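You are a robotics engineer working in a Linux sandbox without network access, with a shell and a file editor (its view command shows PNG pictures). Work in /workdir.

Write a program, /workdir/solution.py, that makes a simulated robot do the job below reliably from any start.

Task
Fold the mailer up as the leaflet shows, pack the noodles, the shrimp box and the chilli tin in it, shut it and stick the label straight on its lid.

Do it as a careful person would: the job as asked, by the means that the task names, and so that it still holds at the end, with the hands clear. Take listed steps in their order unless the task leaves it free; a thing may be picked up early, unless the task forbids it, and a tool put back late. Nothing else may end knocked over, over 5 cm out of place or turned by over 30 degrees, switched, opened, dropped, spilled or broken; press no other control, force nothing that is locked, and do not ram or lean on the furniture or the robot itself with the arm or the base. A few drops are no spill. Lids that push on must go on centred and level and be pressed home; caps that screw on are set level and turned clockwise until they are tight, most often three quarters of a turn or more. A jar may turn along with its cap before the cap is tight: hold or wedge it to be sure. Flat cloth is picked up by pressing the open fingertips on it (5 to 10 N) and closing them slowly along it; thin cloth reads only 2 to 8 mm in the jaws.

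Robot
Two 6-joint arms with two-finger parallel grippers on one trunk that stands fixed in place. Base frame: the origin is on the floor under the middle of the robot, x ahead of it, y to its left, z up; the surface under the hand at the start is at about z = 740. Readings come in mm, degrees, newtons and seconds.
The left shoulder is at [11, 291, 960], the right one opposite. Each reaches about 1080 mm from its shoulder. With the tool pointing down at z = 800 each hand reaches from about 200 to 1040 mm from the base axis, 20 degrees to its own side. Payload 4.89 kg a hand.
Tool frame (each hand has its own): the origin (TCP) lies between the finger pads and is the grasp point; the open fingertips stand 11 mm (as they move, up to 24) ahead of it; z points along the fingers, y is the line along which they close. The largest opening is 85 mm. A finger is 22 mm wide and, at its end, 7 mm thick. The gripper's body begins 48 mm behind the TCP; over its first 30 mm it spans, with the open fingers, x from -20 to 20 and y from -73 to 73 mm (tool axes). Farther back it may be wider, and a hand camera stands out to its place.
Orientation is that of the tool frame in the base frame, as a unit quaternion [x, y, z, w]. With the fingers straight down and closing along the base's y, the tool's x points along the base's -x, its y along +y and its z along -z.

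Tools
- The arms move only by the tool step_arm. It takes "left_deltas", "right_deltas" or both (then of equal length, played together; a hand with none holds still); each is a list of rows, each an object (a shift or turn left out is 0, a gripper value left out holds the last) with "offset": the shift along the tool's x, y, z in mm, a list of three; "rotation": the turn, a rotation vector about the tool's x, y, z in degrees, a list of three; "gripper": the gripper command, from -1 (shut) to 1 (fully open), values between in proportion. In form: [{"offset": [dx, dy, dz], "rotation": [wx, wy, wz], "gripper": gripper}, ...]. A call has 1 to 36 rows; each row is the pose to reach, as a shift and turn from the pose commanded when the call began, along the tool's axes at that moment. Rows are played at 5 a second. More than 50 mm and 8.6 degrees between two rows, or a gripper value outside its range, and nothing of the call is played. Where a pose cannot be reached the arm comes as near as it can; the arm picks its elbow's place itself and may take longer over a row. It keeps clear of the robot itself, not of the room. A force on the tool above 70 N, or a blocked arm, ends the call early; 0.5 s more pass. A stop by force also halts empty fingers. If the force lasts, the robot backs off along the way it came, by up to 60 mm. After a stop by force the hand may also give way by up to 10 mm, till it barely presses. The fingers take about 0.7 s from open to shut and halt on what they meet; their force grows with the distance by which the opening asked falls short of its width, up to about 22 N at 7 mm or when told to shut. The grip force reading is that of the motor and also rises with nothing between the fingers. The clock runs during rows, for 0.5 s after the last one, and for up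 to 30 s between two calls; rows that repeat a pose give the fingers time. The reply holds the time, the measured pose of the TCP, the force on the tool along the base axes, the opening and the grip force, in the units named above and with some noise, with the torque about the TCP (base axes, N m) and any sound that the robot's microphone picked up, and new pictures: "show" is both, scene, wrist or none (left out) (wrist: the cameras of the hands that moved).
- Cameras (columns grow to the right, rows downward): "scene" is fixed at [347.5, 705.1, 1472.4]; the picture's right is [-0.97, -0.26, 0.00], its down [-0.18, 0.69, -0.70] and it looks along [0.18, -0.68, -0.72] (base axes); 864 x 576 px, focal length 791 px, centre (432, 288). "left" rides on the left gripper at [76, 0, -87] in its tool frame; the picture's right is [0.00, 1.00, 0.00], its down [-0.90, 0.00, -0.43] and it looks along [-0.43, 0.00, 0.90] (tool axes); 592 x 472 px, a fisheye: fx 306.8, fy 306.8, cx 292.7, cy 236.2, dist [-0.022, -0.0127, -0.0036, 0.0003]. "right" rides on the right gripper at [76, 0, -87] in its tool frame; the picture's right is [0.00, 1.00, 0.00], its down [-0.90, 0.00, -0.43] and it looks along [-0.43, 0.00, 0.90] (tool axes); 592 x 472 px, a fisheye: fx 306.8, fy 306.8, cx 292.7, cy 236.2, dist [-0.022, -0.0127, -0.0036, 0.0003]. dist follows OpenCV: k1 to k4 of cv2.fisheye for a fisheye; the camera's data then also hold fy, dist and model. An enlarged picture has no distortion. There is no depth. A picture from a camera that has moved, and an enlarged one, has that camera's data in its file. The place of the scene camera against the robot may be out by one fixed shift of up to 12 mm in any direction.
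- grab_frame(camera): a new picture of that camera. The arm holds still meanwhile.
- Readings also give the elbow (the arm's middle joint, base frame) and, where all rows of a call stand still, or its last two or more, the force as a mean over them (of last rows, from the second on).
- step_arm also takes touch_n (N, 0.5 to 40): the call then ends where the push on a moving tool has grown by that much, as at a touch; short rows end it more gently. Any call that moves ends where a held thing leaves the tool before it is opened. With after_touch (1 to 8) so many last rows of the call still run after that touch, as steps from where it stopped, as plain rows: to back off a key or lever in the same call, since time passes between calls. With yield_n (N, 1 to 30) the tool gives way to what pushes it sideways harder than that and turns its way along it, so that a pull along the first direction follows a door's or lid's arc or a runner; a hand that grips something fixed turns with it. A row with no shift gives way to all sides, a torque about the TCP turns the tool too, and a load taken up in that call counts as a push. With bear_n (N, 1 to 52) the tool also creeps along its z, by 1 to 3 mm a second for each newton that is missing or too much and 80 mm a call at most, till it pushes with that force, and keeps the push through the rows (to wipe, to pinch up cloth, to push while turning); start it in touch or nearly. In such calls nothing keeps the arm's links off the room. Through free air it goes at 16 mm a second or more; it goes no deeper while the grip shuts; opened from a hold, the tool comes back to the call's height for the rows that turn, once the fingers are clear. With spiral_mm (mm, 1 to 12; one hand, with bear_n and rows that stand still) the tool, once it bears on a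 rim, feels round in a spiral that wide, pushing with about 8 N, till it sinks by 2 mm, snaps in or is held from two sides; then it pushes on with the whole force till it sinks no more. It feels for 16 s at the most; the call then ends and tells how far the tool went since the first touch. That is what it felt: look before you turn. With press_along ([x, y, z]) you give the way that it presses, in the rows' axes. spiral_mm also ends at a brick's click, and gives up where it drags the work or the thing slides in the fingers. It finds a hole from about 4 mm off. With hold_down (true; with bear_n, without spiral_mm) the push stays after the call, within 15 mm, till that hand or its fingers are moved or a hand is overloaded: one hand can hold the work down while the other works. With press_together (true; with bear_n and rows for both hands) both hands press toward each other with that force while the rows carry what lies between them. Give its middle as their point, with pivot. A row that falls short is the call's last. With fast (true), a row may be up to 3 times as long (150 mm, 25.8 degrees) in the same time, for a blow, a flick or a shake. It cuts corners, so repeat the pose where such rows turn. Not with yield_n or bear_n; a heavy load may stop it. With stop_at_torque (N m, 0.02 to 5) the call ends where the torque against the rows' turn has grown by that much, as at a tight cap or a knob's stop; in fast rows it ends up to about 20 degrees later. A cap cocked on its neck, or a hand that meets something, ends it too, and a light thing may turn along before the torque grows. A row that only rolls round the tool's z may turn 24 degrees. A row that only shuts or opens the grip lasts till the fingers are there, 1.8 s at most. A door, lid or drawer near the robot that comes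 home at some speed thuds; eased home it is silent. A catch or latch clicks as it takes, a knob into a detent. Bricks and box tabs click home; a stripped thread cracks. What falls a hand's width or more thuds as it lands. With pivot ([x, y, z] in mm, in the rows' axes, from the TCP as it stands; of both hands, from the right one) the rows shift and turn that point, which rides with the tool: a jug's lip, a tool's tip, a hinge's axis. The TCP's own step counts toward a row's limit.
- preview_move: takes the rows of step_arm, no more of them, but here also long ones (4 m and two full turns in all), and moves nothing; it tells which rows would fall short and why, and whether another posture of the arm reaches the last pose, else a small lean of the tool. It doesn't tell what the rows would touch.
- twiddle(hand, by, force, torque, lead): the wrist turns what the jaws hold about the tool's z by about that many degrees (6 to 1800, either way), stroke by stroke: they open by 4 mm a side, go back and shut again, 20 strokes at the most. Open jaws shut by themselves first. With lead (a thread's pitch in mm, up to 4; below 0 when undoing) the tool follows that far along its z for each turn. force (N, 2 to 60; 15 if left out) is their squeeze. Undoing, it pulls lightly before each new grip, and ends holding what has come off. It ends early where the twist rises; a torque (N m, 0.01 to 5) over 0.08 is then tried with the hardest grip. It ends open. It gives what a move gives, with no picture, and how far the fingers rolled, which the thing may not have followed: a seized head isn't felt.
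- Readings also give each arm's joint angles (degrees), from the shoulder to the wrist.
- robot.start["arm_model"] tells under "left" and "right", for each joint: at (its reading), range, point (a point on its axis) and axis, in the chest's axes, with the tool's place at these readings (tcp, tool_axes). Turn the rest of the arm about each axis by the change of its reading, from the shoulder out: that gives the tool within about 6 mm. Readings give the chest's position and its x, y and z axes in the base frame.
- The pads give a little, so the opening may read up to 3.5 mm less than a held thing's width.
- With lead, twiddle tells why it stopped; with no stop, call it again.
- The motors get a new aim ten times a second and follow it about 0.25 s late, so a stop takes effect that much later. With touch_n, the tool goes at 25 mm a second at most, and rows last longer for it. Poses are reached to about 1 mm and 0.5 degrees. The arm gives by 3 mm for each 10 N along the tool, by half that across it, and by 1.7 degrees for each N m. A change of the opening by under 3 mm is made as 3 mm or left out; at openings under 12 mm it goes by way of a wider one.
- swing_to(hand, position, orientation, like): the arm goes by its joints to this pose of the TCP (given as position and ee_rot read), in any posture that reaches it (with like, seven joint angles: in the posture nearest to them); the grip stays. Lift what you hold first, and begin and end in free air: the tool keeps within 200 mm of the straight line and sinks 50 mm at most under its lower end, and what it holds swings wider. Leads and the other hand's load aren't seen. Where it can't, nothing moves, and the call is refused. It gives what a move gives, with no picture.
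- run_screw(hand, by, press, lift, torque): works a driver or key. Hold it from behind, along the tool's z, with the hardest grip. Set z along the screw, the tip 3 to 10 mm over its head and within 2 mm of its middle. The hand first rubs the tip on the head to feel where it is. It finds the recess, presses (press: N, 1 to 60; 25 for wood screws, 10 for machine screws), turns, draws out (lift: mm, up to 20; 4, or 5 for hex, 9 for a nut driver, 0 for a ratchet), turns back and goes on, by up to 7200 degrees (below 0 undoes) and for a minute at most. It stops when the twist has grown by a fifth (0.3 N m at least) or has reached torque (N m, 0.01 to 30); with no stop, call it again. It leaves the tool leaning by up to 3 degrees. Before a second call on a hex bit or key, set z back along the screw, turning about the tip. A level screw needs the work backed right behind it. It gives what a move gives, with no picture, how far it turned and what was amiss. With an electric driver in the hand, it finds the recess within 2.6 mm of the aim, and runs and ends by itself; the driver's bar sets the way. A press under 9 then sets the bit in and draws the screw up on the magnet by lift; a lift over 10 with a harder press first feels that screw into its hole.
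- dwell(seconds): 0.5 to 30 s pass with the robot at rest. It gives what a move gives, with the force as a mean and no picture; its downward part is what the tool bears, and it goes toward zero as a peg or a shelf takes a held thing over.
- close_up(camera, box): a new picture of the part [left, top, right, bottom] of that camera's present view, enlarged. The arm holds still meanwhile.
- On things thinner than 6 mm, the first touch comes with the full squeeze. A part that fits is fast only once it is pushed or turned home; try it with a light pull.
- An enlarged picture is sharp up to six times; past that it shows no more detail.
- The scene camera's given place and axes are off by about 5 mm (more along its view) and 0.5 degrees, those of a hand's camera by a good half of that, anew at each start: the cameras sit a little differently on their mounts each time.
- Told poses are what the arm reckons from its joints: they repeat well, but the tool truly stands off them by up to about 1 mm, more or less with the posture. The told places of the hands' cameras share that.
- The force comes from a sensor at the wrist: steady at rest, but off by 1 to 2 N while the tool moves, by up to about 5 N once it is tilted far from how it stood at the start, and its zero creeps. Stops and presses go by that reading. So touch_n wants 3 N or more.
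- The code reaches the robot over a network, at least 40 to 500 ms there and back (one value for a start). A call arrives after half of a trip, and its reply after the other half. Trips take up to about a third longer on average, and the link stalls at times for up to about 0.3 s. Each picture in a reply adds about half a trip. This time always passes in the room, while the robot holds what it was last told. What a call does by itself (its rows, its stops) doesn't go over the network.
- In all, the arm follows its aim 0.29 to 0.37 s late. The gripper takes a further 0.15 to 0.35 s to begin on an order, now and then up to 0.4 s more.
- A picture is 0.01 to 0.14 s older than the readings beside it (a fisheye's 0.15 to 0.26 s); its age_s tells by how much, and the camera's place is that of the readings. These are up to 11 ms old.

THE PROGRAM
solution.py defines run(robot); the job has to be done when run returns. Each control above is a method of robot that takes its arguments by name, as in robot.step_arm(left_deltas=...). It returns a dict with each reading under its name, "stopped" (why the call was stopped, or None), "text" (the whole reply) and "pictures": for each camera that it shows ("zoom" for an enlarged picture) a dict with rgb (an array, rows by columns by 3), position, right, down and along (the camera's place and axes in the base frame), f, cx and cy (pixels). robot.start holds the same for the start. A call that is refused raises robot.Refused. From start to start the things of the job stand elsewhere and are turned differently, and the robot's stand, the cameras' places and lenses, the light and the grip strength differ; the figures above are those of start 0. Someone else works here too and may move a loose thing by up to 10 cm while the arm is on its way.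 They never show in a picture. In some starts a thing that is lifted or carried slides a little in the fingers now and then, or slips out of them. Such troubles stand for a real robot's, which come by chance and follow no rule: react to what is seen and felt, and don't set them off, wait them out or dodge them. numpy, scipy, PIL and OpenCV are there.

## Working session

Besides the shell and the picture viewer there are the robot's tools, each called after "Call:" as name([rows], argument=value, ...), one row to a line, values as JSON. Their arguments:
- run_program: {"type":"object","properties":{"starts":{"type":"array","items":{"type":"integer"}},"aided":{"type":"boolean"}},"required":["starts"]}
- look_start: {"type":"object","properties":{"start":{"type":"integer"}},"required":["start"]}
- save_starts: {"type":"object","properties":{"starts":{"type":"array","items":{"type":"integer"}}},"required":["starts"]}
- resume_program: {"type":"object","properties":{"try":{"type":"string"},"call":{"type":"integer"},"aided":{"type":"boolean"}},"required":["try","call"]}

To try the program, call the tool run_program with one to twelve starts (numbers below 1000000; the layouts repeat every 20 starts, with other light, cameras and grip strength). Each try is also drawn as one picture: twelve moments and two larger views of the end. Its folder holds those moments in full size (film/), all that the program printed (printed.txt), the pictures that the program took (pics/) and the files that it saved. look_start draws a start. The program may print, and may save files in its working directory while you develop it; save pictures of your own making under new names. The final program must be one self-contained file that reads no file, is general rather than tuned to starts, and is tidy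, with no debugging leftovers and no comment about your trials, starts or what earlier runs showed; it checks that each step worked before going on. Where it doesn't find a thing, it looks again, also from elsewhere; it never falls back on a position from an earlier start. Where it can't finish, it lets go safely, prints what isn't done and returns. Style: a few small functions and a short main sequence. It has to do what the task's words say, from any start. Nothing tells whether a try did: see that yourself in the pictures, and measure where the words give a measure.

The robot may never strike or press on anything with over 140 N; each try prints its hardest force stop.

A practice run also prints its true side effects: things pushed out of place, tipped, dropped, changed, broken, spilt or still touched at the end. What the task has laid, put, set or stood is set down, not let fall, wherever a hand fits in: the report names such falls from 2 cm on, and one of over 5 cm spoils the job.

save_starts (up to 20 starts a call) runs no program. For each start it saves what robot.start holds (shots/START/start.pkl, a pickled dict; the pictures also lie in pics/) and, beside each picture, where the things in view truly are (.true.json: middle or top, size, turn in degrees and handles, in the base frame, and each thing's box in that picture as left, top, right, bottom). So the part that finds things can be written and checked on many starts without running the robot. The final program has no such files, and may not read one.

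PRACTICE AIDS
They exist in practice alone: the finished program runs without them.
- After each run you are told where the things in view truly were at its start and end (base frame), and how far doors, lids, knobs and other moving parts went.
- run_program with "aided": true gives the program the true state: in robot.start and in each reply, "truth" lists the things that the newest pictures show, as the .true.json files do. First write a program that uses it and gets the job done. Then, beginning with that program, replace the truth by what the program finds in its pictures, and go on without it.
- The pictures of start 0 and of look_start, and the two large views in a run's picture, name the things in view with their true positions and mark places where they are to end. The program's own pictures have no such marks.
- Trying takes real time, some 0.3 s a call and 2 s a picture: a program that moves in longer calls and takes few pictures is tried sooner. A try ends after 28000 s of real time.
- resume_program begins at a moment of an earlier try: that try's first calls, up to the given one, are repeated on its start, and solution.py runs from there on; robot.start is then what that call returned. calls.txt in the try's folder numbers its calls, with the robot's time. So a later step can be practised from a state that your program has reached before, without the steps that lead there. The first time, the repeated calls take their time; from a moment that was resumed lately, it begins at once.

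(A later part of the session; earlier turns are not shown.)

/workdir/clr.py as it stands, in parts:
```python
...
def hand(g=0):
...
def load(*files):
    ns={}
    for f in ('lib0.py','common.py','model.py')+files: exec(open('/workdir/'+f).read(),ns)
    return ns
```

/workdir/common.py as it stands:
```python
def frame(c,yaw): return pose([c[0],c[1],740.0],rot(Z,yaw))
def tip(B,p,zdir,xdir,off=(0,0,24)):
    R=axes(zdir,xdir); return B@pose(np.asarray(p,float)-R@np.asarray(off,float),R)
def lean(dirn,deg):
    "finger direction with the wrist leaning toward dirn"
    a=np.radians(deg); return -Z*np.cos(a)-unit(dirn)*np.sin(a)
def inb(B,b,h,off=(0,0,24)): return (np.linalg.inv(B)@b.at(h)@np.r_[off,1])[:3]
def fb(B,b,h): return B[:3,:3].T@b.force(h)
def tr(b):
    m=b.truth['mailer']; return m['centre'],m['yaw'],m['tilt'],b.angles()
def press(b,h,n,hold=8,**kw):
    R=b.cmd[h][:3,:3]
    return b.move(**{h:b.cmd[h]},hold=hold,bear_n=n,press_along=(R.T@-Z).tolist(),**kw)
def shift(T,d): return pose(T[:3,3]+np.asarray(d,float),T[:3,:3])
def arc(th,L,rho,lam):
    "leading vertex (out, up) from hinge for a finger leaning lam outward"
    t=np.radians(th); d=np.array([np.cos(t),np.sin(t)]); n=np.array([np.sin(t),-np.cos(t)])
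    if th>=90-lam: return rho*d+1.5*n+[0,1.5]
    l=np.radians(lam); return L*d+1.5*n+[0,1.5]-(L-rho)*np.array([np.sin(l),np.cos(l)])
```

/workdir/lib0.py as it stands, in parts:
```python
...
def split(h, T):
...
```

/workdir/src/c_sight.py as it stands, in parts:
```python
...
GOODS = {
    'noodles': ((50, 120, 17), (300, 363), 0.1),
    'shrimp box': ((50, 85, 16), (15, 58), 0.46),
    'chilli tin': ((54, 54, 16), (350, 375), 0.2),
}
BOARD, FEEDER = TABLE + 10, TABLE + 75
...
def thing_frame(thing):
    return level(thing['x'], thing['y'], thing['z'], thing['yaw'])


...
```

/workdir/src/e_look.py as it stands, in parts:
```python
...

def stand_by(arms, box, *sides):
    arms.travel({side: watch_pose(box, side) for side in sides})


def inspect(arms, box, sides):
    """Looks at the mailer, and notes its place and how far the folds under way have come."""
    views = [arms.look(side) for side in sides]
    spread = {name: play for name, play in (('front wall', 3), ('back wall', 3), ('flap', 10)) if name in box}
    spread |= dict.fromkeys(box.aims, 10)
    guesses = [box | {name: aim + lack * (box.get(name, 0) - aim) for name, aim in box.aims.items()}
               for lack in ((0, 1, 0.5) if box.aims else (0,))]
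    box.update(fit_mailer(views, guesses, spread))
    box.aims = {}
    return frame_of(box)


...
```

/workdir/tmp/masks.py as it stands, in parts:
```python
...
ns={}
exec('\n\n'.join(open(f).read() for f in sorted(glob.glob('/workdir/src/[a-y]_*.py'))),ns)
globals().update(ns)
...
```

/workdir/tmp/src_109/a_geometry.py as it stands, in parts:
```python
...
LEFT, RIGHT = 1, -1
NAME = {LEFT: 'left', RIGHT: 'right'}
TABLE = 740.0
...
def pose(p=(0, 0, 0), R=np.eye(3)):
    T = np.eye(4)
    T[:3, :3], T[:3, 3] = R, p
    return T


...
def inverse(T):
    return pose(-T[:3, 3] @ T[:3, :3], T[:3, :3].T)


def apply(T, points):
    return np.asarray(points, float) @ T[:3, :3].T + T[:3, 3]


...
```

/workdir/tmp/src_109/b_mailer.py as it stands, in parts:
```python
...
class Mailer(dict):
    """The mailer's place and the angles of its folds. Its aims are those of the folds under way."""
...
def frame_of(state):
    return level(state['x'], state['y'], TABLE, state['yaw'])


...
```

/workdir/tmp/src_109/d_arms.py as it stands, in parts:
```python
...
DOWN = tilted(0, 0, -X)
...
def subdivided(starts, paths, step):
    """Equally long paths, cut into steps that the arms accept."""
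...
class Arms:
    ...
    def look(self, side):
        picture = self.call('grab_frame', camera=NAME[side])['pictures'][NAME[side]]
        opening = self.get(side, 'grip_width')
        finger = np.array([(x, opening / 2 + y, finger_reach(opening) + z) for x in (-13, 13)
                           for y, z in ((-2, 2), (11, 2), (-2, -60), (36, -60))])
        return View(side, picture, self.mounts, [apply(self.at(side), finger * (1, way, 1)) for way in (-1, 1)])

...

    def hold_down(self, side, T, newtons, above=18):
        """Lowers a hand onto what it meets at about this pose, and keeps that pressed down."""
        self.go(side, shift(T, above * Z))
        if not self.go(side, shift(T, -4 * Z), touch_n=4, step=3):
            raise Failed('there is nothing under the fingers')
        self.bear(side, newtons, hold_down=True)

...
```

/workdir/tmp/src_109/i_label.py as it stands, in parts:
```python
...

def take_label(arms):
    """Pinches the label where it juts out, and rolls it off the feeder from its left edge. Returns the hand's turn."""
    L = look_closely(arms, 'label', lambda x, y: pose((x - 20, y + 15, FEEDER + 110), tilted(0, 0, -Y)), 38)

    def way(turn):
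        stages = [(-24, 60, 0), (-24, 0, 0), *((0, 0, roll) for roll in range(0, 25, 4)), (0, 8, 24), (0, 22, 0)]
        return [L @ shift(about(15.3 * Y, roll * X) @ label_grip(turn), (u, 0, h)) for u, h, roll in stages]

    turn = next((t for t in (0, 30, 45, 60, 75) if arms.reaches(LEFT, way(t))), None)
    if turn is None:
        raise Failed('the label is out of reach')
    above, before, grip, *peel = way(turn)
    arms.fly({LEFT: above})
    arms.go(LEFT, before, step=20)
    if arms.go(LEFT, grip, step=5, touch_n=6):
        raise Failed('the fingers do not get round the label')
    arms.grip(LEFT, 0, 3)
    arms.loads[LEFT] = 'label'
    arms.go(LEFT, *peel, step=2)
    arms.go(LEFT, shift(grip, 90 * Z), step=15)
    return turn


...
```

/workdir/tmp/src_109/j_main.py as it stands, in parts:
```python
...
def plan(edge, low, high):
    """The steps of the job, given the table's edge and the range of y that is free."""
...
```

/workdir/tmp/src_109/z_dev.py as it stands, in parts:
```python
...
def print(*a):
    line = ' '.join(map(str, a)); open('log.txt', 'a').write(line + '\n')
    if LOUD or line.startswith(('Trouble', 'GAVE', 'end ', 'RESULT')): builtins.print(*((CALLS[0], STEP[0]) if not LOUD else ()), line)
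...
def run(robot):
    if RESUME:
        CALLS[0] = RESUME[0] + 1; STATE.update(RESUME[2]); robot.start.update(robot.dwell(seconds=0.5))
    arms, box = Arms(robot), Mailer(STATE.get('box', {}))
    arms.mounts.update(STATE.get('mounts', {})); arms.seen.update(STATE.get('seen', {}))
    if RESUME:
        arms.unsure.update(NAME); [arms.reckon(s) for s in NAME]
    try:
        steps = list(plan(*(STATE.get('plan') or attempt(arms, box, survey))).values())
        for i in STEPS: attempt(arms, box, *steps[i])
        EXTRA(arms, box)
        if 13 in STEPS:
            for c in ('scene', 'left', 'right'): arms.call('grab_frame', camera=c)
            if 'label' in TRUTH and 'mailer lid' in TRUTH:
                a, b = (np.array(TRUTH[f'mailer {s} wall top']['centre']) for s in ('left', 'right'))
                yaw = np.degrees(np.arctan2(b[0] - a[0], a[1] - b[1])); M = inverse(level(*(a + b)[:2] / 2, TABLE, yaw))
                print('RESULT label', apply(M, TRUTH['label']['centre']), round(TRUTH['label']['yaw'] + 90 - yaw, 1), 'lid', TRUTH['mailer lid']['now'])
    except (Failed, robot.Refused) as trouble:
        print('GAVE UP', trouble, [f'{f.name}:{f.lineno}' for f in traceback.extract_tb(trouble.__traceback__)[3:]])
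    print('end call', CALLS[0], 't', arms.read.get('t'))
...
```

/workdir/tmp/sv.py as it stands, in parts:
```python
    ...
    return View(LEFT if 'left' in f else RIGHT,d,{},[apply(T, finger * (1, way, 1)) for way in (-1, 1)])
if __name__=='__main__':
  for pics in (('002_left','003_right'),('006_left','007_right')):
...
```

View /workdir/tmp/o.png

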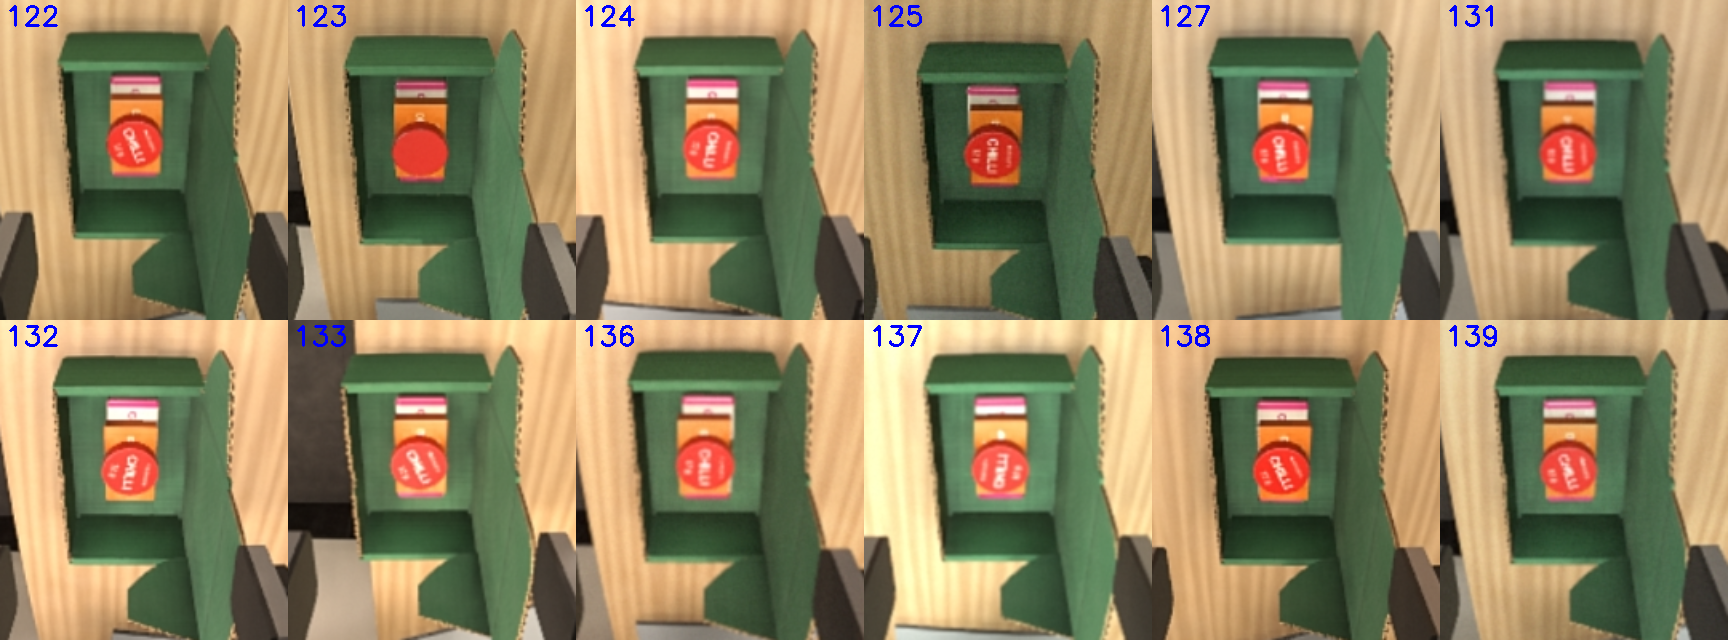

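```bash
cd /workdir && cat kin.py | head -50; cat > tmp/feed.py <<'E'
"feed.py [real|grid] : clearance of hands (and left wrist) from the feeder, offline"
import sys,glob,json,traceback; sys.path.insert(0,'/workdir')
import clr
src='\n\n'.join(open(f).read() for f in sorted(glob.glob('/workdir/src/[a-y]_*.py')))
exec(compile(src,'sol','exec')); LINES=src.split('\n')
edges=[284,382,332,384,284,333,381,384,284,382,284,483,434,481,332,332,383,284,283,384]
def truth(s):
    T={}
    for f in glob.glob(f'/workdir/shots/{s}/pics/*.true.json'):
        d=json.load(open(f))
        for t in (d if isinstance(d,list) else d.get('things',d)): T[t['name']]=t
    return T
LAY={}
for k in range(20):
    T=truth(k); LAY[k]=dict(edge=edges[k],**{n:(*T[n]['centre'][:2],(T[n]['yaw']+180)%180-90) for n in ('mailer','noodles','shrimp box','chilli tin','label')})
class Fake(Arms):
    def __init__(s):
        s.goal={side:pose((480,side*170,TABLE+370),DOWN) for side in NAME}; s.rec=[]; s.loads={}; s.seen={}; s.clicks=0; s.lifted=set(); s.w=3; s.g={1:85,-1:85}; s.name=None
    def move(s,paths,step=45,grip=None,rest=0,**o):
        f=[f for f in traceback.extract_stack() if f.name not in ('move','go','fly','travel','press','bear','hold_down','pinch','rise','let_go','grip','stand_by')][-1]
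        rows=subdivided(s.goal,paths,20)
        for side in rows:
            if grip is not None: s.g[side]=grip
            for T in rows[side]: s.rec.append((side,T,s.g[side],f'{f.name}:{f.lineno}'))
            s.goal[side]=rows[side][-1]
        if 'bear_n' in o: s.clicks+=1
        return o.get('touch_n')==4
    def grip(s,side,opening,rest=2): s.g[side]=opening; s.w=opening+3 if opening>30 else 3; return s.w
    def get(s,side,what): return s.w if what=='grip_width' else 5
    def at(s,side): return s.goal[side]
    def call(s,*a,**k): pass
    def look(s,side): return None
    def reaches(s,side,poses): return True
def inspect(arms,box,sides):
    box.update(box.aims); box.aims={}
    if arms.clicks>=box.get('slid',99): box.update(box.pop('to')); del box['slid']
    if 'ovr' in OV and box.get('back wall')==14: box['back wall']=OV['ovr']
    return frame_of(box)
OV={'ovr':11}
def find(arms,name,views=()): return arms.seen[name]
def spot_good(*a): return None
def holds(*a): return True
def fit_mailer(v,g,s): return g[0]
def label_on_lid(arms,box,side): return side==RIGHT and {'yaw':0}
_slide=slide_blank
def slide_blank(arms,box,x,y):
    box.update(to=dict(x=x,y=y,yaw=0),slid=arms.clicks+3); _slide(arms,box,x,y)
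def finger_room(*a): return 40,40
HANDS={}
def cloud(g):
    g=int(round(g/10)*10)
    if g not in HANDS: HANDS[g]=np.vstack(list(clr.hand(min(g,85)).values()))[::3]
    return HANDS[g]
def boxdist(P,lo,hi):
    d=np.maximum(lo-P,P-hi); return (np.linalg.norm(np.maximum(d,0),axis=1)+np.minimum(d.max(1),0)).min()
def job(L,lim=12):
    a=Fake(); box=Mailer(zip(('x','y','yaw'),L['mailer'])); stand_by(a,box,LEFT,RIGHT)
    for n in (*GOODS,'label'): a.seen[n]=dict(x=L[n][0],y=L[n][1],yaw=L[n][2]*(n!='chilli tin'),z=FEEDER if n=='label' else BOARD)
    F=thing_frame(a.seen['label'])
    high=apply(F,[(-14,-59,0),(97,-59,0)])[:,1].min(); low=max(L[n][1] for n in GOODS)+82
    bad={}
    for i,(step,*args) in enumerate(plan(L['edge'],low,high).values()):
        a.rec=[]
        try: step(a,box,*args)
        except Failed as e: print(i,'FAILED',e)
        for side,T,g,where in a.rec:
            if T[2,3]>TABLE+220: continue
            if side==LEFT and not where.startswith('take_label'):
                P=apply(inverse(F)@T,cloud(g))
                d=min(boxdist(P,np.array([-14,-59,-75]),np.array([97,59,0])),boxdist(P,np.array([-46,-46,-3]),np.array([46,46,0])) if i<12 else 99)
                if d<lim: bad['F '+where]=min(bad.get('F '+where,99),round(d))
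            if side==RIGHT and i<5:
                for n in GOODS:
                    s=np.array(GOODS[n][0]); d=boxdist(apply(inverse(thing_frame(a.seen[n]))@T,cloud(g)),s*[-.5,-.5,-1],s*[.5,.5,1])
                    if d<lim: bad['G '+where]=min(bad.get('G '+where,99),round(d))
    return round(low),round(high),bad
if __name__=='__main__':
    if sys.argv[1]=='real':
        for k in range(20): print(k,*job(LAY[k],20))
    else:
        for edge,dx,gapy,yaw in product((284,434),(175,230,290),(660,720),(-35,0,35)):
            L=dict(edge=edge,mailer=(edge+160,0,0),noodles=(edge+280,-365,0),label=(edge+dx,gapy-370,yaw)); L['shrimp box']=(edge+190,-370,0); L['chilli tin']=(edge+100,-375,0)
            print(edge,dx,gapy,yaw,*job(L,8))
E
time python tmp/feed.py real
```

```text
import pickle, numpy as np
from scipy.spatial.transform import Rotation as Rot
M=pickle.load(open('/workdir/shots/0/start.pkl','rb'))['arm_model']
IDX=[0,1,3,4,5,6]
def fk(h,q,full=False):
    m=M[h]; T=np.eye(4); pts=[]; axs=[]
    for i,a in zip(IDX,q):
        ax=np.array(m['axis'][i]); ax=ax/np.linalg.norm(ax); p=np.array(m['point'][i])+[0,0,960]
        pts.append(T[:3,:3]@p+T[:3,3]); axs.append(T[:3,:3]@ax)
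        R=Rot.from_rotvec(ax*np.radians(a-m['at'][i])).as_matrix(); D=np.eye(4); D[:3,:3]=R; D[:3,3]=p-R@p; T=T@D
    E=np.eye(4); E[:3,:3]=np.array(m['tool_axes']).T; E[:3,3]=np.array(m['tcp'])+[0,0,960]
    return (T@E,np.array(pts),np.array(axs)) if full else T@E
def ik(h,T,q=None):
    q=np.array([M[h]['at'][i] for i in IDX],float) if q is None else np.array(q,float)
    for it in range(200):
        E,P,A=fk(h,q,True)
        e=np.r_[(T[:3,3]-E[:3,3])/200,Rot.from_matrix(T[:3,:3]@E[:3,:3].T).as_rotvec()]
        if np.linalg.norm(e)<1e-4: break
        J=np.vstack([np.cross(A,E[:3,3]-P).T/200,A.T])
        d=np.degrees(np.linalg.solve(J.T@J+1e-3*np.eye(6),J.T@e)); q+=d*min(1,15/np.abs(d).max())
    q[5]=(q[5]+180)%360-180
    return q,np.linalg.norm(e)
def ok(h,q):
    r=np.array([M[h]['range'][i] for i in IDX]); return np.minimum(q-r[:,0],r[:,1]-q).min()
0 -283 232 {'G raise_side:914': 14, 'G raise_side:917': 16, 'F fold_wing:1148': 10, 'F fold_wing:1150': 0}
1 -228 287 {'F swing_lid:822': 15, 'F fold_wing:1148': 4, 'F fold_wing:1150': 4}
2 -226 360 {'F fold_wing:1148': 12, 'F fold_wing:1150': 10}
3 -293 235 {'G raise_side:914': 15, 'G raise_side:917': 19, 'F fold_wing:1148': 6, 'F fold_wing:1150': 6}
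4 -195 377 {'G raise_side:914': 14, 'G raise_side:917': 16, 'F fold_wing:1148': 14, 'F fold_wing:1150': 7}
5 -213 340 {'G raise_side:914': 15, 'G raise_side:917': 19, 'F fold_wing:1148': 5, 'F fold_wing:1150': 6}
6 -242 313 {'F fold_wing:1148': 5, 'F fold_wing:1150': 6}
7 -233 326 {'F fold_wing:1148': 7, 'F fold_wing:1150': 7}
8 -203 407 {'G raise_side:914': 14, 'G raise_side:917': 16, 'F fold_wing:1148': 17, 'F fold_wing:1150': 16}
9 -330 236 {'F fold_wing:1148': 10, 'F fold_wing:1150': 6}
10 -251 266 {'G raise_side:914': 19, 'G raise_side:917': 19, 'F fold_wing:1148': 9, 'F fold_wing:1150': 0}
11 -212 405 {'G raise_side:914': 18, 'F fold_wing:1148': 19, 'F fold_wing:1150': 18}
12 -254 341 {'F fold_wing:1148': 16, 'F fold_wing:1150': 13}
13 -286 237 {'F swing_lid:822': 18, 'F fold_wing:1148': 4, 'F fold_wing:1150': 2}
14 -208 389 {'G raise_side:914': 16, 'F fold_wing:1148': 13, 'F fold_wing:1150': 14}
15 -183 389 {'G raise_side:914': 17, 'F fold_wing:1148': 8, 'F fold_wing:1150': 7}
16 -194 364 {'G raise_side:914': 15, 'G raise_side:917': 19, 'F fold_wing:1148': 4, 'F fold_wing:1150': 5}
17 -245 339 {'G raise_side:914': 10, 'G raise_side:917': 13, 'G raise_side:919': 19, 'F raise_side:914': 18, 'F fold_wing:1150': 10}
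18 -185 402 {}
19 -175 403 {'F fold_wing:1148': 14, 'F fold_wing:1150': 15}
real	0m20.997s
user	0m21.087s
sys	0m0.047s
```

```bash
cd /workdir && wc -l src/*.py && cat build.py && diff -r src tmp/src_109 | head -150
```

```text
  108 src/a_geometry.py
   74 src/b_mailer.py
  272 src/c_sight.py
  157 src/d_arms.py
   82 src/e_look.py
  281 src/f_tray.py
  141 src/g_pack.py
   95 src/h_lid.py
   77 src/i_label.py
   64 src/j_main.py
   98 src/z_dev.py
 1449 total
"build.py final | build.py STEPS [run_dir call] : STEPS is a python expression"
import sys,glob,os
src='\n\n'.join(open(f).read() for f in sorted(glob.glob('/workdir/src/[a-y]_*.py')))
if sys.argv[1]!='final':
    res=None
    if len(sys.argv)>3:
        res=[r for r in map(eval,open(glob.glob(f'/workdir/runs/{sys.argv[2]}*/states.txt')[0])) if r[0]<=int(sys.argv[3])][-1]; res=(int(sys.argv[3]),*res[1:])
    src+='\n\n'+open('/workdir/src/z_dev.py').read()+f'\nSTEPS = {list(eval(sys.argv[1]))}\nRESUME = {res!r}\n'
    if os.path.exists('/workdir/src/zz_extra.py'): src+=open('/workdir/src/zz_extra.py').read()
compile(src,'solution.py','exec'); open('/workdir/solution.py','w').write(src); print(len(src.split('\n')),'lines')
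diff -r src/c_sight.py tmp/src_109/c_sight.py
26,28c26,27
<         self.table = self.wood * (r > 0.6 * np.percentile(np.append(r[self.wood > 0], 0), 80))
<         self.balanced = self.rgb * np.float32(WOOD / np.median([WOOD, *self.rgb[self.table > 0][::20]], 0))
<         for finger, mask in product(fingers, (self.green, self.wood, self.table)):
---
>         self.balanced = self.rgb * np.float32(WOOD / np.median([WOOD, *self.rgb[self.wood > 0][::20]], 0))
>         for finger, mask in product(fingers, (self.green, self.wood)):
156c155
<     near, wide = {'x': 8, 'y': 8, 'yaw': 3, **spread}, {'x': 40, 'y': 40}
---
>     near, wide = {'x': 8, 'y': 8, 'yaw': 3, **spread}, {'x': 60, 'y': 60, 'yaw': 15}
159c158
<     searches = (0, {}, flap), (0, {}, rough), *((turn, wide, rough | wide) for turn in (0, -25, 25, -50, 50))
---
>     searches = (0, flap), (0, rough), (0, rough | wide), (35, rough | wide), (-35, rough | wide)
161,162c160,161
<     for (turn, first, then), guess in product(searches, guesses):
<         guess = cover_green(views, cover_green(views, guess | {'yaw': guess['yaw'] + turn}, first), then)
---
>     for (turn, free), guess in product(searches, guesses):
>         guess = cover_green(views, guess | {'yaw': guess['yaw'] + turn}, free)
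177c176
<         floor = np.float32(view.rgb.max(2) > 12) - view.table - view.green
---
>         floor = np.float32(view.rgb.max(2) > 12) - view.wood - view.green
179c178
<                          for image, d in ((floor, -6), (view.table, 9)))
---
>                          for image, d in ((floor, -8), (view.wood, 7)))
181c180
<     if votes.max() < 45:
---
>     if votes.max() < 25:
diff -r src/e_look.py tmp/src_109/e_look.py
57,66d56
< def find_blank(arms, play):
<     """Looks over the table until the flat blank is seen. Returns its place and the pictures."""
<     for x in (480, 600, 400):
<         arms.travel({side: pose((x, side * 170, TABLE + 370), DOWN) for side in NAME})
<         views = [arms.look(side) for side in NAME]
<         with suppress(Failed):
<             return fit_mailer(views, [{'x': x + 20, 'y': 0, 'yaw': 0}], play), views
<     raise Failed('the blank cannot be found')
< 
< 
73c63,65
<     blank, far = find_blank(arms, play)
---
>     arms.travel({side: pose((480, side * 170, TABLE + 370), DOWN) for side in NAME})
>     far = [arms.look(side) for side in NAME]
>     blank = fit_mailer(far, [{'x': 500, 'y': 0, 'yaw': 0}], play)
```

```bash
cd /workdir && cat src/a_geometry.py src/b_mailer.py
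```

```text
"""Fold a mailer, pack three goods in it, shut it and label it.

Lengths are in mm and angles in degrees. The mailer's own frame lies on the table under the
middle of its base, with u toward the lid, v to the left and h up.
"""
import re
from contextlib import suppress
from functools import partial
from itertools import product

import cv2
import numpy as np
from scipy.optimize import least_squares
from scipy.spatial.transform import Rotation

X, Y, Z = np.eye(3)
LEFT, RIGHT = 1, -1
NAME = {LEFT: 'left', RIGHT: 'right'}
TABLE = 740.0


class Failed(Exception):
    """A step did not work."""


# ---------------------------------------------------------------- geometry

def unit(v):
    v = np.asarray(v, float)
    return v / np.linalg.norm(v)


def spin(vector):
    """The rotation matrix of a rotation vector in degrees."""
    return cv2.Rodrigues(np.radians(np.asarray(vector, float)))[0]


def spin_of(R):
    return Rotation.from_matrix(R).as_rotvec(degrees=True)


def pose(p=(0, 0, 0), R=np.eye(3)):
    T = np.eye(4)
    T[:3, :3], T[:3, 3] = R, p
    return T


def level(x, y, z, yaw):
    return pose((x, y, z), spin(yaw * Z))


def yaw_of(T):
    return np.degrees(np.arctan2(T[1, 0], T[0, 0]))


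def inverse(T):
    return pose(-T[:3, 3] @ T[:3, :3], T[:3, :3].T)


def apply(T, points):
    return np.asarray(points, float) @ T[:3, :3].T + T[:3, 3]


def shift(T, d):
    return pose(T[:3, 3] + d, T[:3, :3])


def back(T, d):
    """A hand's pose drawn back along its fingers."""
    return shift(T, -d * T[:3, 2])


def about(point, vector):
    R = spin(vector)
    return pose(point - R @ point, R)


def blend(A, B, s):
    turn = spin(s * spin_of(A[:3, :3].T @ B[:3, :3]))
    return pose(A[:3, 3] + s * (B[:3, 3] - A[:3, 3]), A[:3, :3] @ turn)


def gap(A, B):
    """Distance and angle between two poses."""
    return np.linalg.norm(A[:3, 3] - B[:3, 3]), np.linalg.norm(spin_of(A[:3, :3].T @ B[:3, :3]))


def pointing(fingers, camera):
    """A hand's orientation from the way of its fingers and the side that its camera is on."""
    z = unit(fingers)
    x = unit(camera - z * (camera @ z))
    return np.column_stack([x, np.cross(z, x), z])


def tilted(du, dv, camera):
    """A hand that points down, its wrist leaning by these angles toward u and v."""
    return pointing([-np.tan(np.radians(du)), -np.tan(np.radians(dv)), -1], camera)


def finger_reach(opening):
    return np.interp(opening, [20, 40, 60, 85], [24, 23, 19, 11])


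def tips_at(point, R, opening=0):
    """The pose of a hand whose fingertips are centred on a point."""
    return pose(np.asarray(point, float) - finger_reach(opening) * R[:, 2], R)


# ---------------------------------------------------------------- the mailer

def mirrored(points):
    return points + [(u, -v) for u, v in reversed(points)]


def cut_blank():
    """Each panel's parent, a point of its crease, the way out from there, and its outline."""
    panels = {
        'base': (None, (0, 0), (1, 0), mirrored([(-61.3, 98.2), (61.3, 98.2)])),
        'front wall': ('base', (-61.3, 0), (-1, 0),
                       mirrored([(-61.3, 95), (-134.5, 95), (-134.5, 11), (-127, 8), (-124, 3)])),
        'back wall': ('base', (61.3, 0), (1, 0), mirrored([(61.3, 95), (134.5, 95)])),
        'lid': ('back wall', (134.5, 0), (1, 0), mirrored([(134.5, 87), (254.5, 87)])),
        'flap': ('lid', (254.5, 0), (1, 0),
                 mirrored([(254.5, 83), (300, 83), (312, 79), (319, 70), (321.5, 60)])),
    }
    ear = [(65, 95), (64.5, 150), (67.5, 152.7), (116.8, 152.7), (130.3, 128), (132.8, 95)]
    wing = [(139, 87), (140.5, 100), (147, 115), (158, 127), (173, 140), (189, 151.4), (225.6, 151.4), (248.8, 87)]
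    for s, side in NAME.items():
        for name, parent, v, outline in (
                ('front ear', 'front wall', 95, [(-u, v) for u, v in ear]),
                ('back ear', 'back wall', 95, ear),
                ('wing', 'lid', 87, wing),
                ('outer wall', 'base', 98.2, [(-63, 98.2), (-63, 171.3), (63, 171.3), (63, 98.2)]),
                ('wall top', f'{side} outer wall', 171.3,
                 [(-59.5, 171.3), (-59.5, 178.3), (59.5, 178.3), (59.5, 171.3)]),
                ('inner wall', f'{side} wall top', 178.3,
                 [(-59, 178.3), (-55.5, 250), (55.5, 250), (59, 178.3)])):
            panels[f'{side} {name}'] = (parent, (0, s * v), (0, s), [(u, s * v) for u, v in outline])
    return panels


PANELS = cut_blank()


class Mailer(dict):
    """The mailer's place and the angles of its folds. Its aims are those of the folds under way."""
    aims = {}


def placed(name, folds):
    """Carries a panel from the flat blank, with z = 0 in mid card, to the mailer's frame."""
    parent, crease, out, _ = PANELS[name]
    if parent is None:
        return pose(1.5 * Z)
    axis = np.array([out[1], -out[0], 0])
    return placed(parent, folds) @ about(np.array([*crease, 0]), folds.get(name, 0) * axis)


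def frame_of(state):
    return level(state['x'], state['y'], TABLE, state['yaw'])


def tipped(angle):
    """Tips the mailer back about the crease of its back wall."""
    return about(61.3 * X, angle * Y)


def rim_of(outline, pitch=5):
    """Points along an outline and, for each, the way out of it."""
    corners = np.array(outline, float)
    sense = np.sign(cv2.contourArea(np.float32(corners), oriented=True))
    points, outward = [], []
    for a, b in zip(corners, np.roll(corners, -1, 0)):
        n = max(1, round(np.linalg.norm(b - a) / pitch))
        points += [[*(a + (b - a) * (i + 0.5) / n), 0] for i in range(n)]
        outward += [sense * np.cross(unit([*(b - a), 0]), Z)] * n
    return np.array(points), np.array(outward)


RIMS = {name: rim_of(panel[3]) for name, panel in PANELS.items()}
```

```bash
cd /workdir && cat src/d_arms.py src/e_look.py
```

```text
# ---------------------------------------------------------------- moving

DOWN = tilted(0, 0, -X)
CLEAR = TABLE + 325


def lean_and_heading(side, T):
    """A hand's lean, as a rotation vector, and its heading within the range of its wrist."""
    lean = np.cross(-Z, T[:3, 2])
    lean *= np.degrees(np.arctan2(np.linalg.norm(lean), -T[2, 2])) / (np.linalg.norm(lean) + 1e-9)
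    dx, dy, _ = back(T, 242)[:3, 3] - [60, 420 * side, 0]
    arm = np.degrees(np.arctan2(dy, dx) + side * np.arcsin(min(1, 130 / np.hypot(dx, dy))))
    heading = yaw_of(spin(-lean) @ T[:3, :3] @ DOWN)
    return np.array([*lean, arm + (heading - arm + 180) % 360 - 180])


def flights(starts, goals):
    """Straight ways, in equally many steps, on which no wrist winds past its stop."""
    ends = {s: [np.r_[T[:3, 3], lean_and_heading(s, T)] for T in (starts[s], goals[s])] for s in goals}
    n = 1 + int(max(max(np.linalg.norm((b - a)[:3]) / 44, np.linalg.norm((b - a)[3:]) / 7.5)
                    for a, b in ends.values()))
    return {s: [pose(w[:3], spin(w[3:6]) @ spin(w[6] * Z) @ DOWN) for w in np.linspace(a, b, n + 1)[1:]]
            for s, (a, b) in ends.items()}


def subdivided(starts, paths, step):
    """Equally long paths, cut into steps that the arms accept."""
    rows = {s: [] for s in paths}
    for ahead in zip(*paths.values()):
        legs = {s: (rows[s][-1] if rows[s] else starts[s], T) for s, T in zip(paths, ahead)}
        n = 1 + int(0.999 * max(np.max(np.divide(gap(A, B), (step, 8))) for A, B in legs.values()))
        for s, (A, B) in legs.items():
            rows[s] += [blend(A, B, (i + 1) / n) for i in range(n)]
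    return rows


def deltas(start, poses, grip=None):
    jaws = {} if grip is None else {'gripper': float(grip / 42.5 - 1)}
    return [{'offset': D[:3, 3].tolist(), 'rotation': spin_of(D[:3, :3]).tolist(), **jaws}
            for D in inverse(start) @ np.array(poses)]


def raised(T, z):
    return shift(T, max(0, z - T[2, 3]) * Z)


class Arms:
    """The robot, moved by poses in the base frame."""

    def __init__(self, robot):
        self.robot, self.read = robot, dict(robot.start)
        self.goal = {side: self.at(side) for side in NAME}
        self.unsure, self.lifted, self.clicks = set(), set(), 0
        self.loads, self.mounts, self.seen = {}, {}, {}

    def call(self, control, **arguments):
        reply = getattr(self.robot, control)(**arguments)
        self.read.update(reply)
        self.clicks += ''.join(re.findall('heard:.*', reply['text'])).count('click')
        return reply

    def get(self, side, reading):
        return np.array(self.read[f'{NAME[side]}_{reading}'])

    def at(self, side):
        return pose(self.get(side, 'position'), Rotation.from_quat(self.get(side, 'ee_rot')).as_matrix())

    def look(self, side):
        picture = self.call('grab_frame', camera=NAME[side])['pictures'][NAME[side]]
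        opening = self.get(side, 'grip_width')
        finger = np.array([(x, opening / 2 + y, finger_reach(opening) + z) for x in (-13, 13)
                           for y, z in ((-2, 2), (11, 2), (-2, -60), (36, -60))])
        return View(side, picture, self.mounts, [apply(self.at(side), finger * (1, way, 1)) for way in (-1, 1)])

    def reaches(self, side, poses):
        rows = {f'{NAME[side]}_deltas': deltas(self.goal[side], poses)}
        return 'every row is in reach' in self.robot.preview_move(**rows)['text']

    def reckon(self, side):
        """Works out what a hand is told to hold, from where it is and how far it gives."""
        T, force = self.at(side), self.get(side, 'contact_force')
        if np.linalg.norm(force) < 3:
            self.unsure.discard(side)
        else:
            T = shift(T, -0.15 * (force + T[:3, 2] * (T[:3, 2] @ force)))
        self.goal[side] = T

    def move(self, paths, step=45, grip=None, rest=0, **options):
        """Takes the hands through lists of poses. Returns whether a touch ended it."""
        paths = {s: [*path, *[path[-1]] * rest] for s, path in paths.items()}
        while all(paths.values()):
            rows = subdivided(self.goal, paths, step)
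            reply = self.call('step_arm', **options, **{
                f'{NAME[s]}_deltas': deltas(self.goal[s], rows[s][:36], grip) for s in rows})
            stop, short = reply['stopped'] or '', 'out of reach' in reply['text']
            for side in rows:
                self.goal[side] = rows[side][:36][-1]
                if stop or short or 'bear_n' in options:
                    self.unsure.add(side)
                if side in self.unsure:
                    self.reckon(side)
            if 'as was asked' in stop:
                return True
            for side in self.loads:
                if 'left the tool' in stop and f'{NAME[side]} hand' in stop:
                    raise Failed(f'the {self.loads.pop(side)} slipped from the fingers')
            if short or stop and 'left the tool' not in stop:
                raise Failed('a place is out of reach' if short else 'a hand met something')
            row = re.search(r'row (\d+)', stop)
            paths = {s: rows[s][max(1, int(row[1]) - 1) if row else 36:] for s in rows}
        return False

    def go(self, side, *poses, **options):
        return self.move({side: poses}, **options)

    def fly(self, goals, **options):
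        return self.move(flights(self.goal, goals), **options)

    def travel(self, goals, z=CLEAR, **options):
        """Goes up, over everything that is lower than z, and down again."""
        up = {s: raised(self.goal[s], z) for s in goals}
        across = flights(up, {s: raised(T, z) for s, T in goals.items()})
        self.move({s: [up[s], *across[s], T] for s, T in goals.items()}, **options)

    def grip(self, side, opening, rest=2):
        self.go(side, self.goal[side], grip=opening, rest=rest)
        return self.get(side, 'grip_width')

    def rise(self, side, height):
        self.go(side, shift(self.goal[side], height * Z))

    def press(self, paths, newtons, **options):
        """Bears down with a force while the hands follow their paths."""
        down = self.goal[min(paths)][:3, :3].T @ -Z
        self.move(paths, bear_n=newtons, press_along=down.tolist(), **options)

    def bear(self, side, newtons, rest=8, **options):
        self.press({side: [self.goal[side]]}, newtons, rest=rest, **options)

    def hold_down(self, side, T, newtons, above=18):
        """Lowers a hand onto what it meets at about this pose, and keeps that pressed down."""
        self.go(side, shift(T, above * Z))
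        if not self.go(side, shift(T, -4 * Z), touch_n=4, step=3):
            raise Failed('there is nothing under the fingers')
        self.bear(side, newtons, hold_down=True)

    def pinch(self, side, T):
        """Slides the open fingers over a card and shuts them on it."""
        self.go(side, T, step=25)
        if not 1.5 < self.grip(side, 0, 3) < 5:
            raise Failed('the card is not between the fingers')
        self.loads[side] = 'card'

    def let_go(self, side, opening=30):
        self.loads.pop(side, None)
        self.grip(side, opening)
        self.go(side, back(self.goal[side], 70))
# ---------------------------------------------------------------- looking around

def watch_pose(box, side):
    return pose((box['x'], box['y'] + side * 170, TABLE + 370), tilted(0, side * 10, side * Y))


def stand_by(arms, box, *sides):
    arms.travel({side: watch_pose(box, side) for side in sides})


def inspect(arms, box, sides):
    """Looks at the mailer, and notes its place and how far the folds under way have come."""
    views = [arms.look(side) for side in sides]
    spread = {name: play for name, play in (('front wall', 3), ('back wall', 3), ('flap', 10)) if name in box}
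    spread |= dict.fromkeys(box.aims, 10)
    guesses = [box | {name: aim + lack * (box.get(name, 0) - aim) for name, aim in box.aims.items()}
               for lack in ((0, 1, 0.5) if box.aims else (0,))]
    box.update(fit_mailer(views, guesses, spread))
    box.aims = {}
    return frame_of(box)


def side_of(name):
    return LEFT if name == 'label' else RIGHT


def spot(name, view):
    return spot_label(view) if name == 'label' else spot_good(name, view)


def find(arms, name, views=()):
    """Finds a thing in pictures at hand, or else by looking over its side of the table."""
    side = side_of(name)
    places = [pose((x, side * y, CLEAR), DOWN) for x, y in ((380, 380), (520, 230), (640, 400), (380, 150))]
    for view in [*(v for v in views if v.side == side), *places]:
        if not isinstance(view, View):
            arms.travel({side: view})
            view = arms.look(side)
        thing = spot(name, view)
        if thing:
            arms.seen[name] = thing
            return thing
    raise Failed(f'the {name} cannot be found')


def look_closely(arms, name, viewpoint, opening):
    """Goes to a viewpoint beside a thing, follows the thing if it has been moved, and returns its frame."""
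    for _ in range(3):
        before = thing_frame(arms.seen[name])
        arms.travel({side_of(name): viewpoint(*before[:2, 3])}, grip=opening)
        now = thing_frame(find(arms, name, [arms.look(side_of(name))]))
        if gap(before, now)[0] < 20:
            break
    return now


def find_blank(arms, play):
    """Looks over the table until the flat blank is seen. Returns its place and the pictures."""
    for x in (480, 600, 400):
        arms.travel({side: pose((x, side * 170, TABLE + 370), DOWN) for side in NAME})
        views = [arms.look(side) for side in NAME]
        with suppress(Failed):
            return fit_mailer(views, [{'x': x + 20, 'y': 0, 'yaw': 0}], play), views
    raise Failed('the blank cannot be found')


def survey(arms, box):
    """Finds the flat blank, and on it how the cameras sit on their mounts.

    Returns where the table begins, and the range of y that is free between the goods and the feeder."""
    play = {(side, i): spread for side in NAME for i, spread in enumerate((3, 3, 4, 0.3, 0.3, 0.3))}
    arms.mounts.clear()
    blank, far = find_blank(arms, play)
    stand_by(arms, blank, LEFT, RIGHT)
    near = [arms.look(side) for side in NAME]
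    blank = fit_mailer(far + near, [blank], play)
    arms.mounts.update({key: blank.pop(key) for key in play})
    box.update(blank)
    feeder = apply(thing_frame(find(arms, 'label', far)), [(-14, -59, 0), (97, -59, 0)])
    goods = max(find(arms, name, far)['y'] for name in GOODS)
    stand_by(arms, box, LEFT, RIGHT)
    return table_edge(near, box['x'] - 50), goods + 82, feeder[:, 1].min()
```

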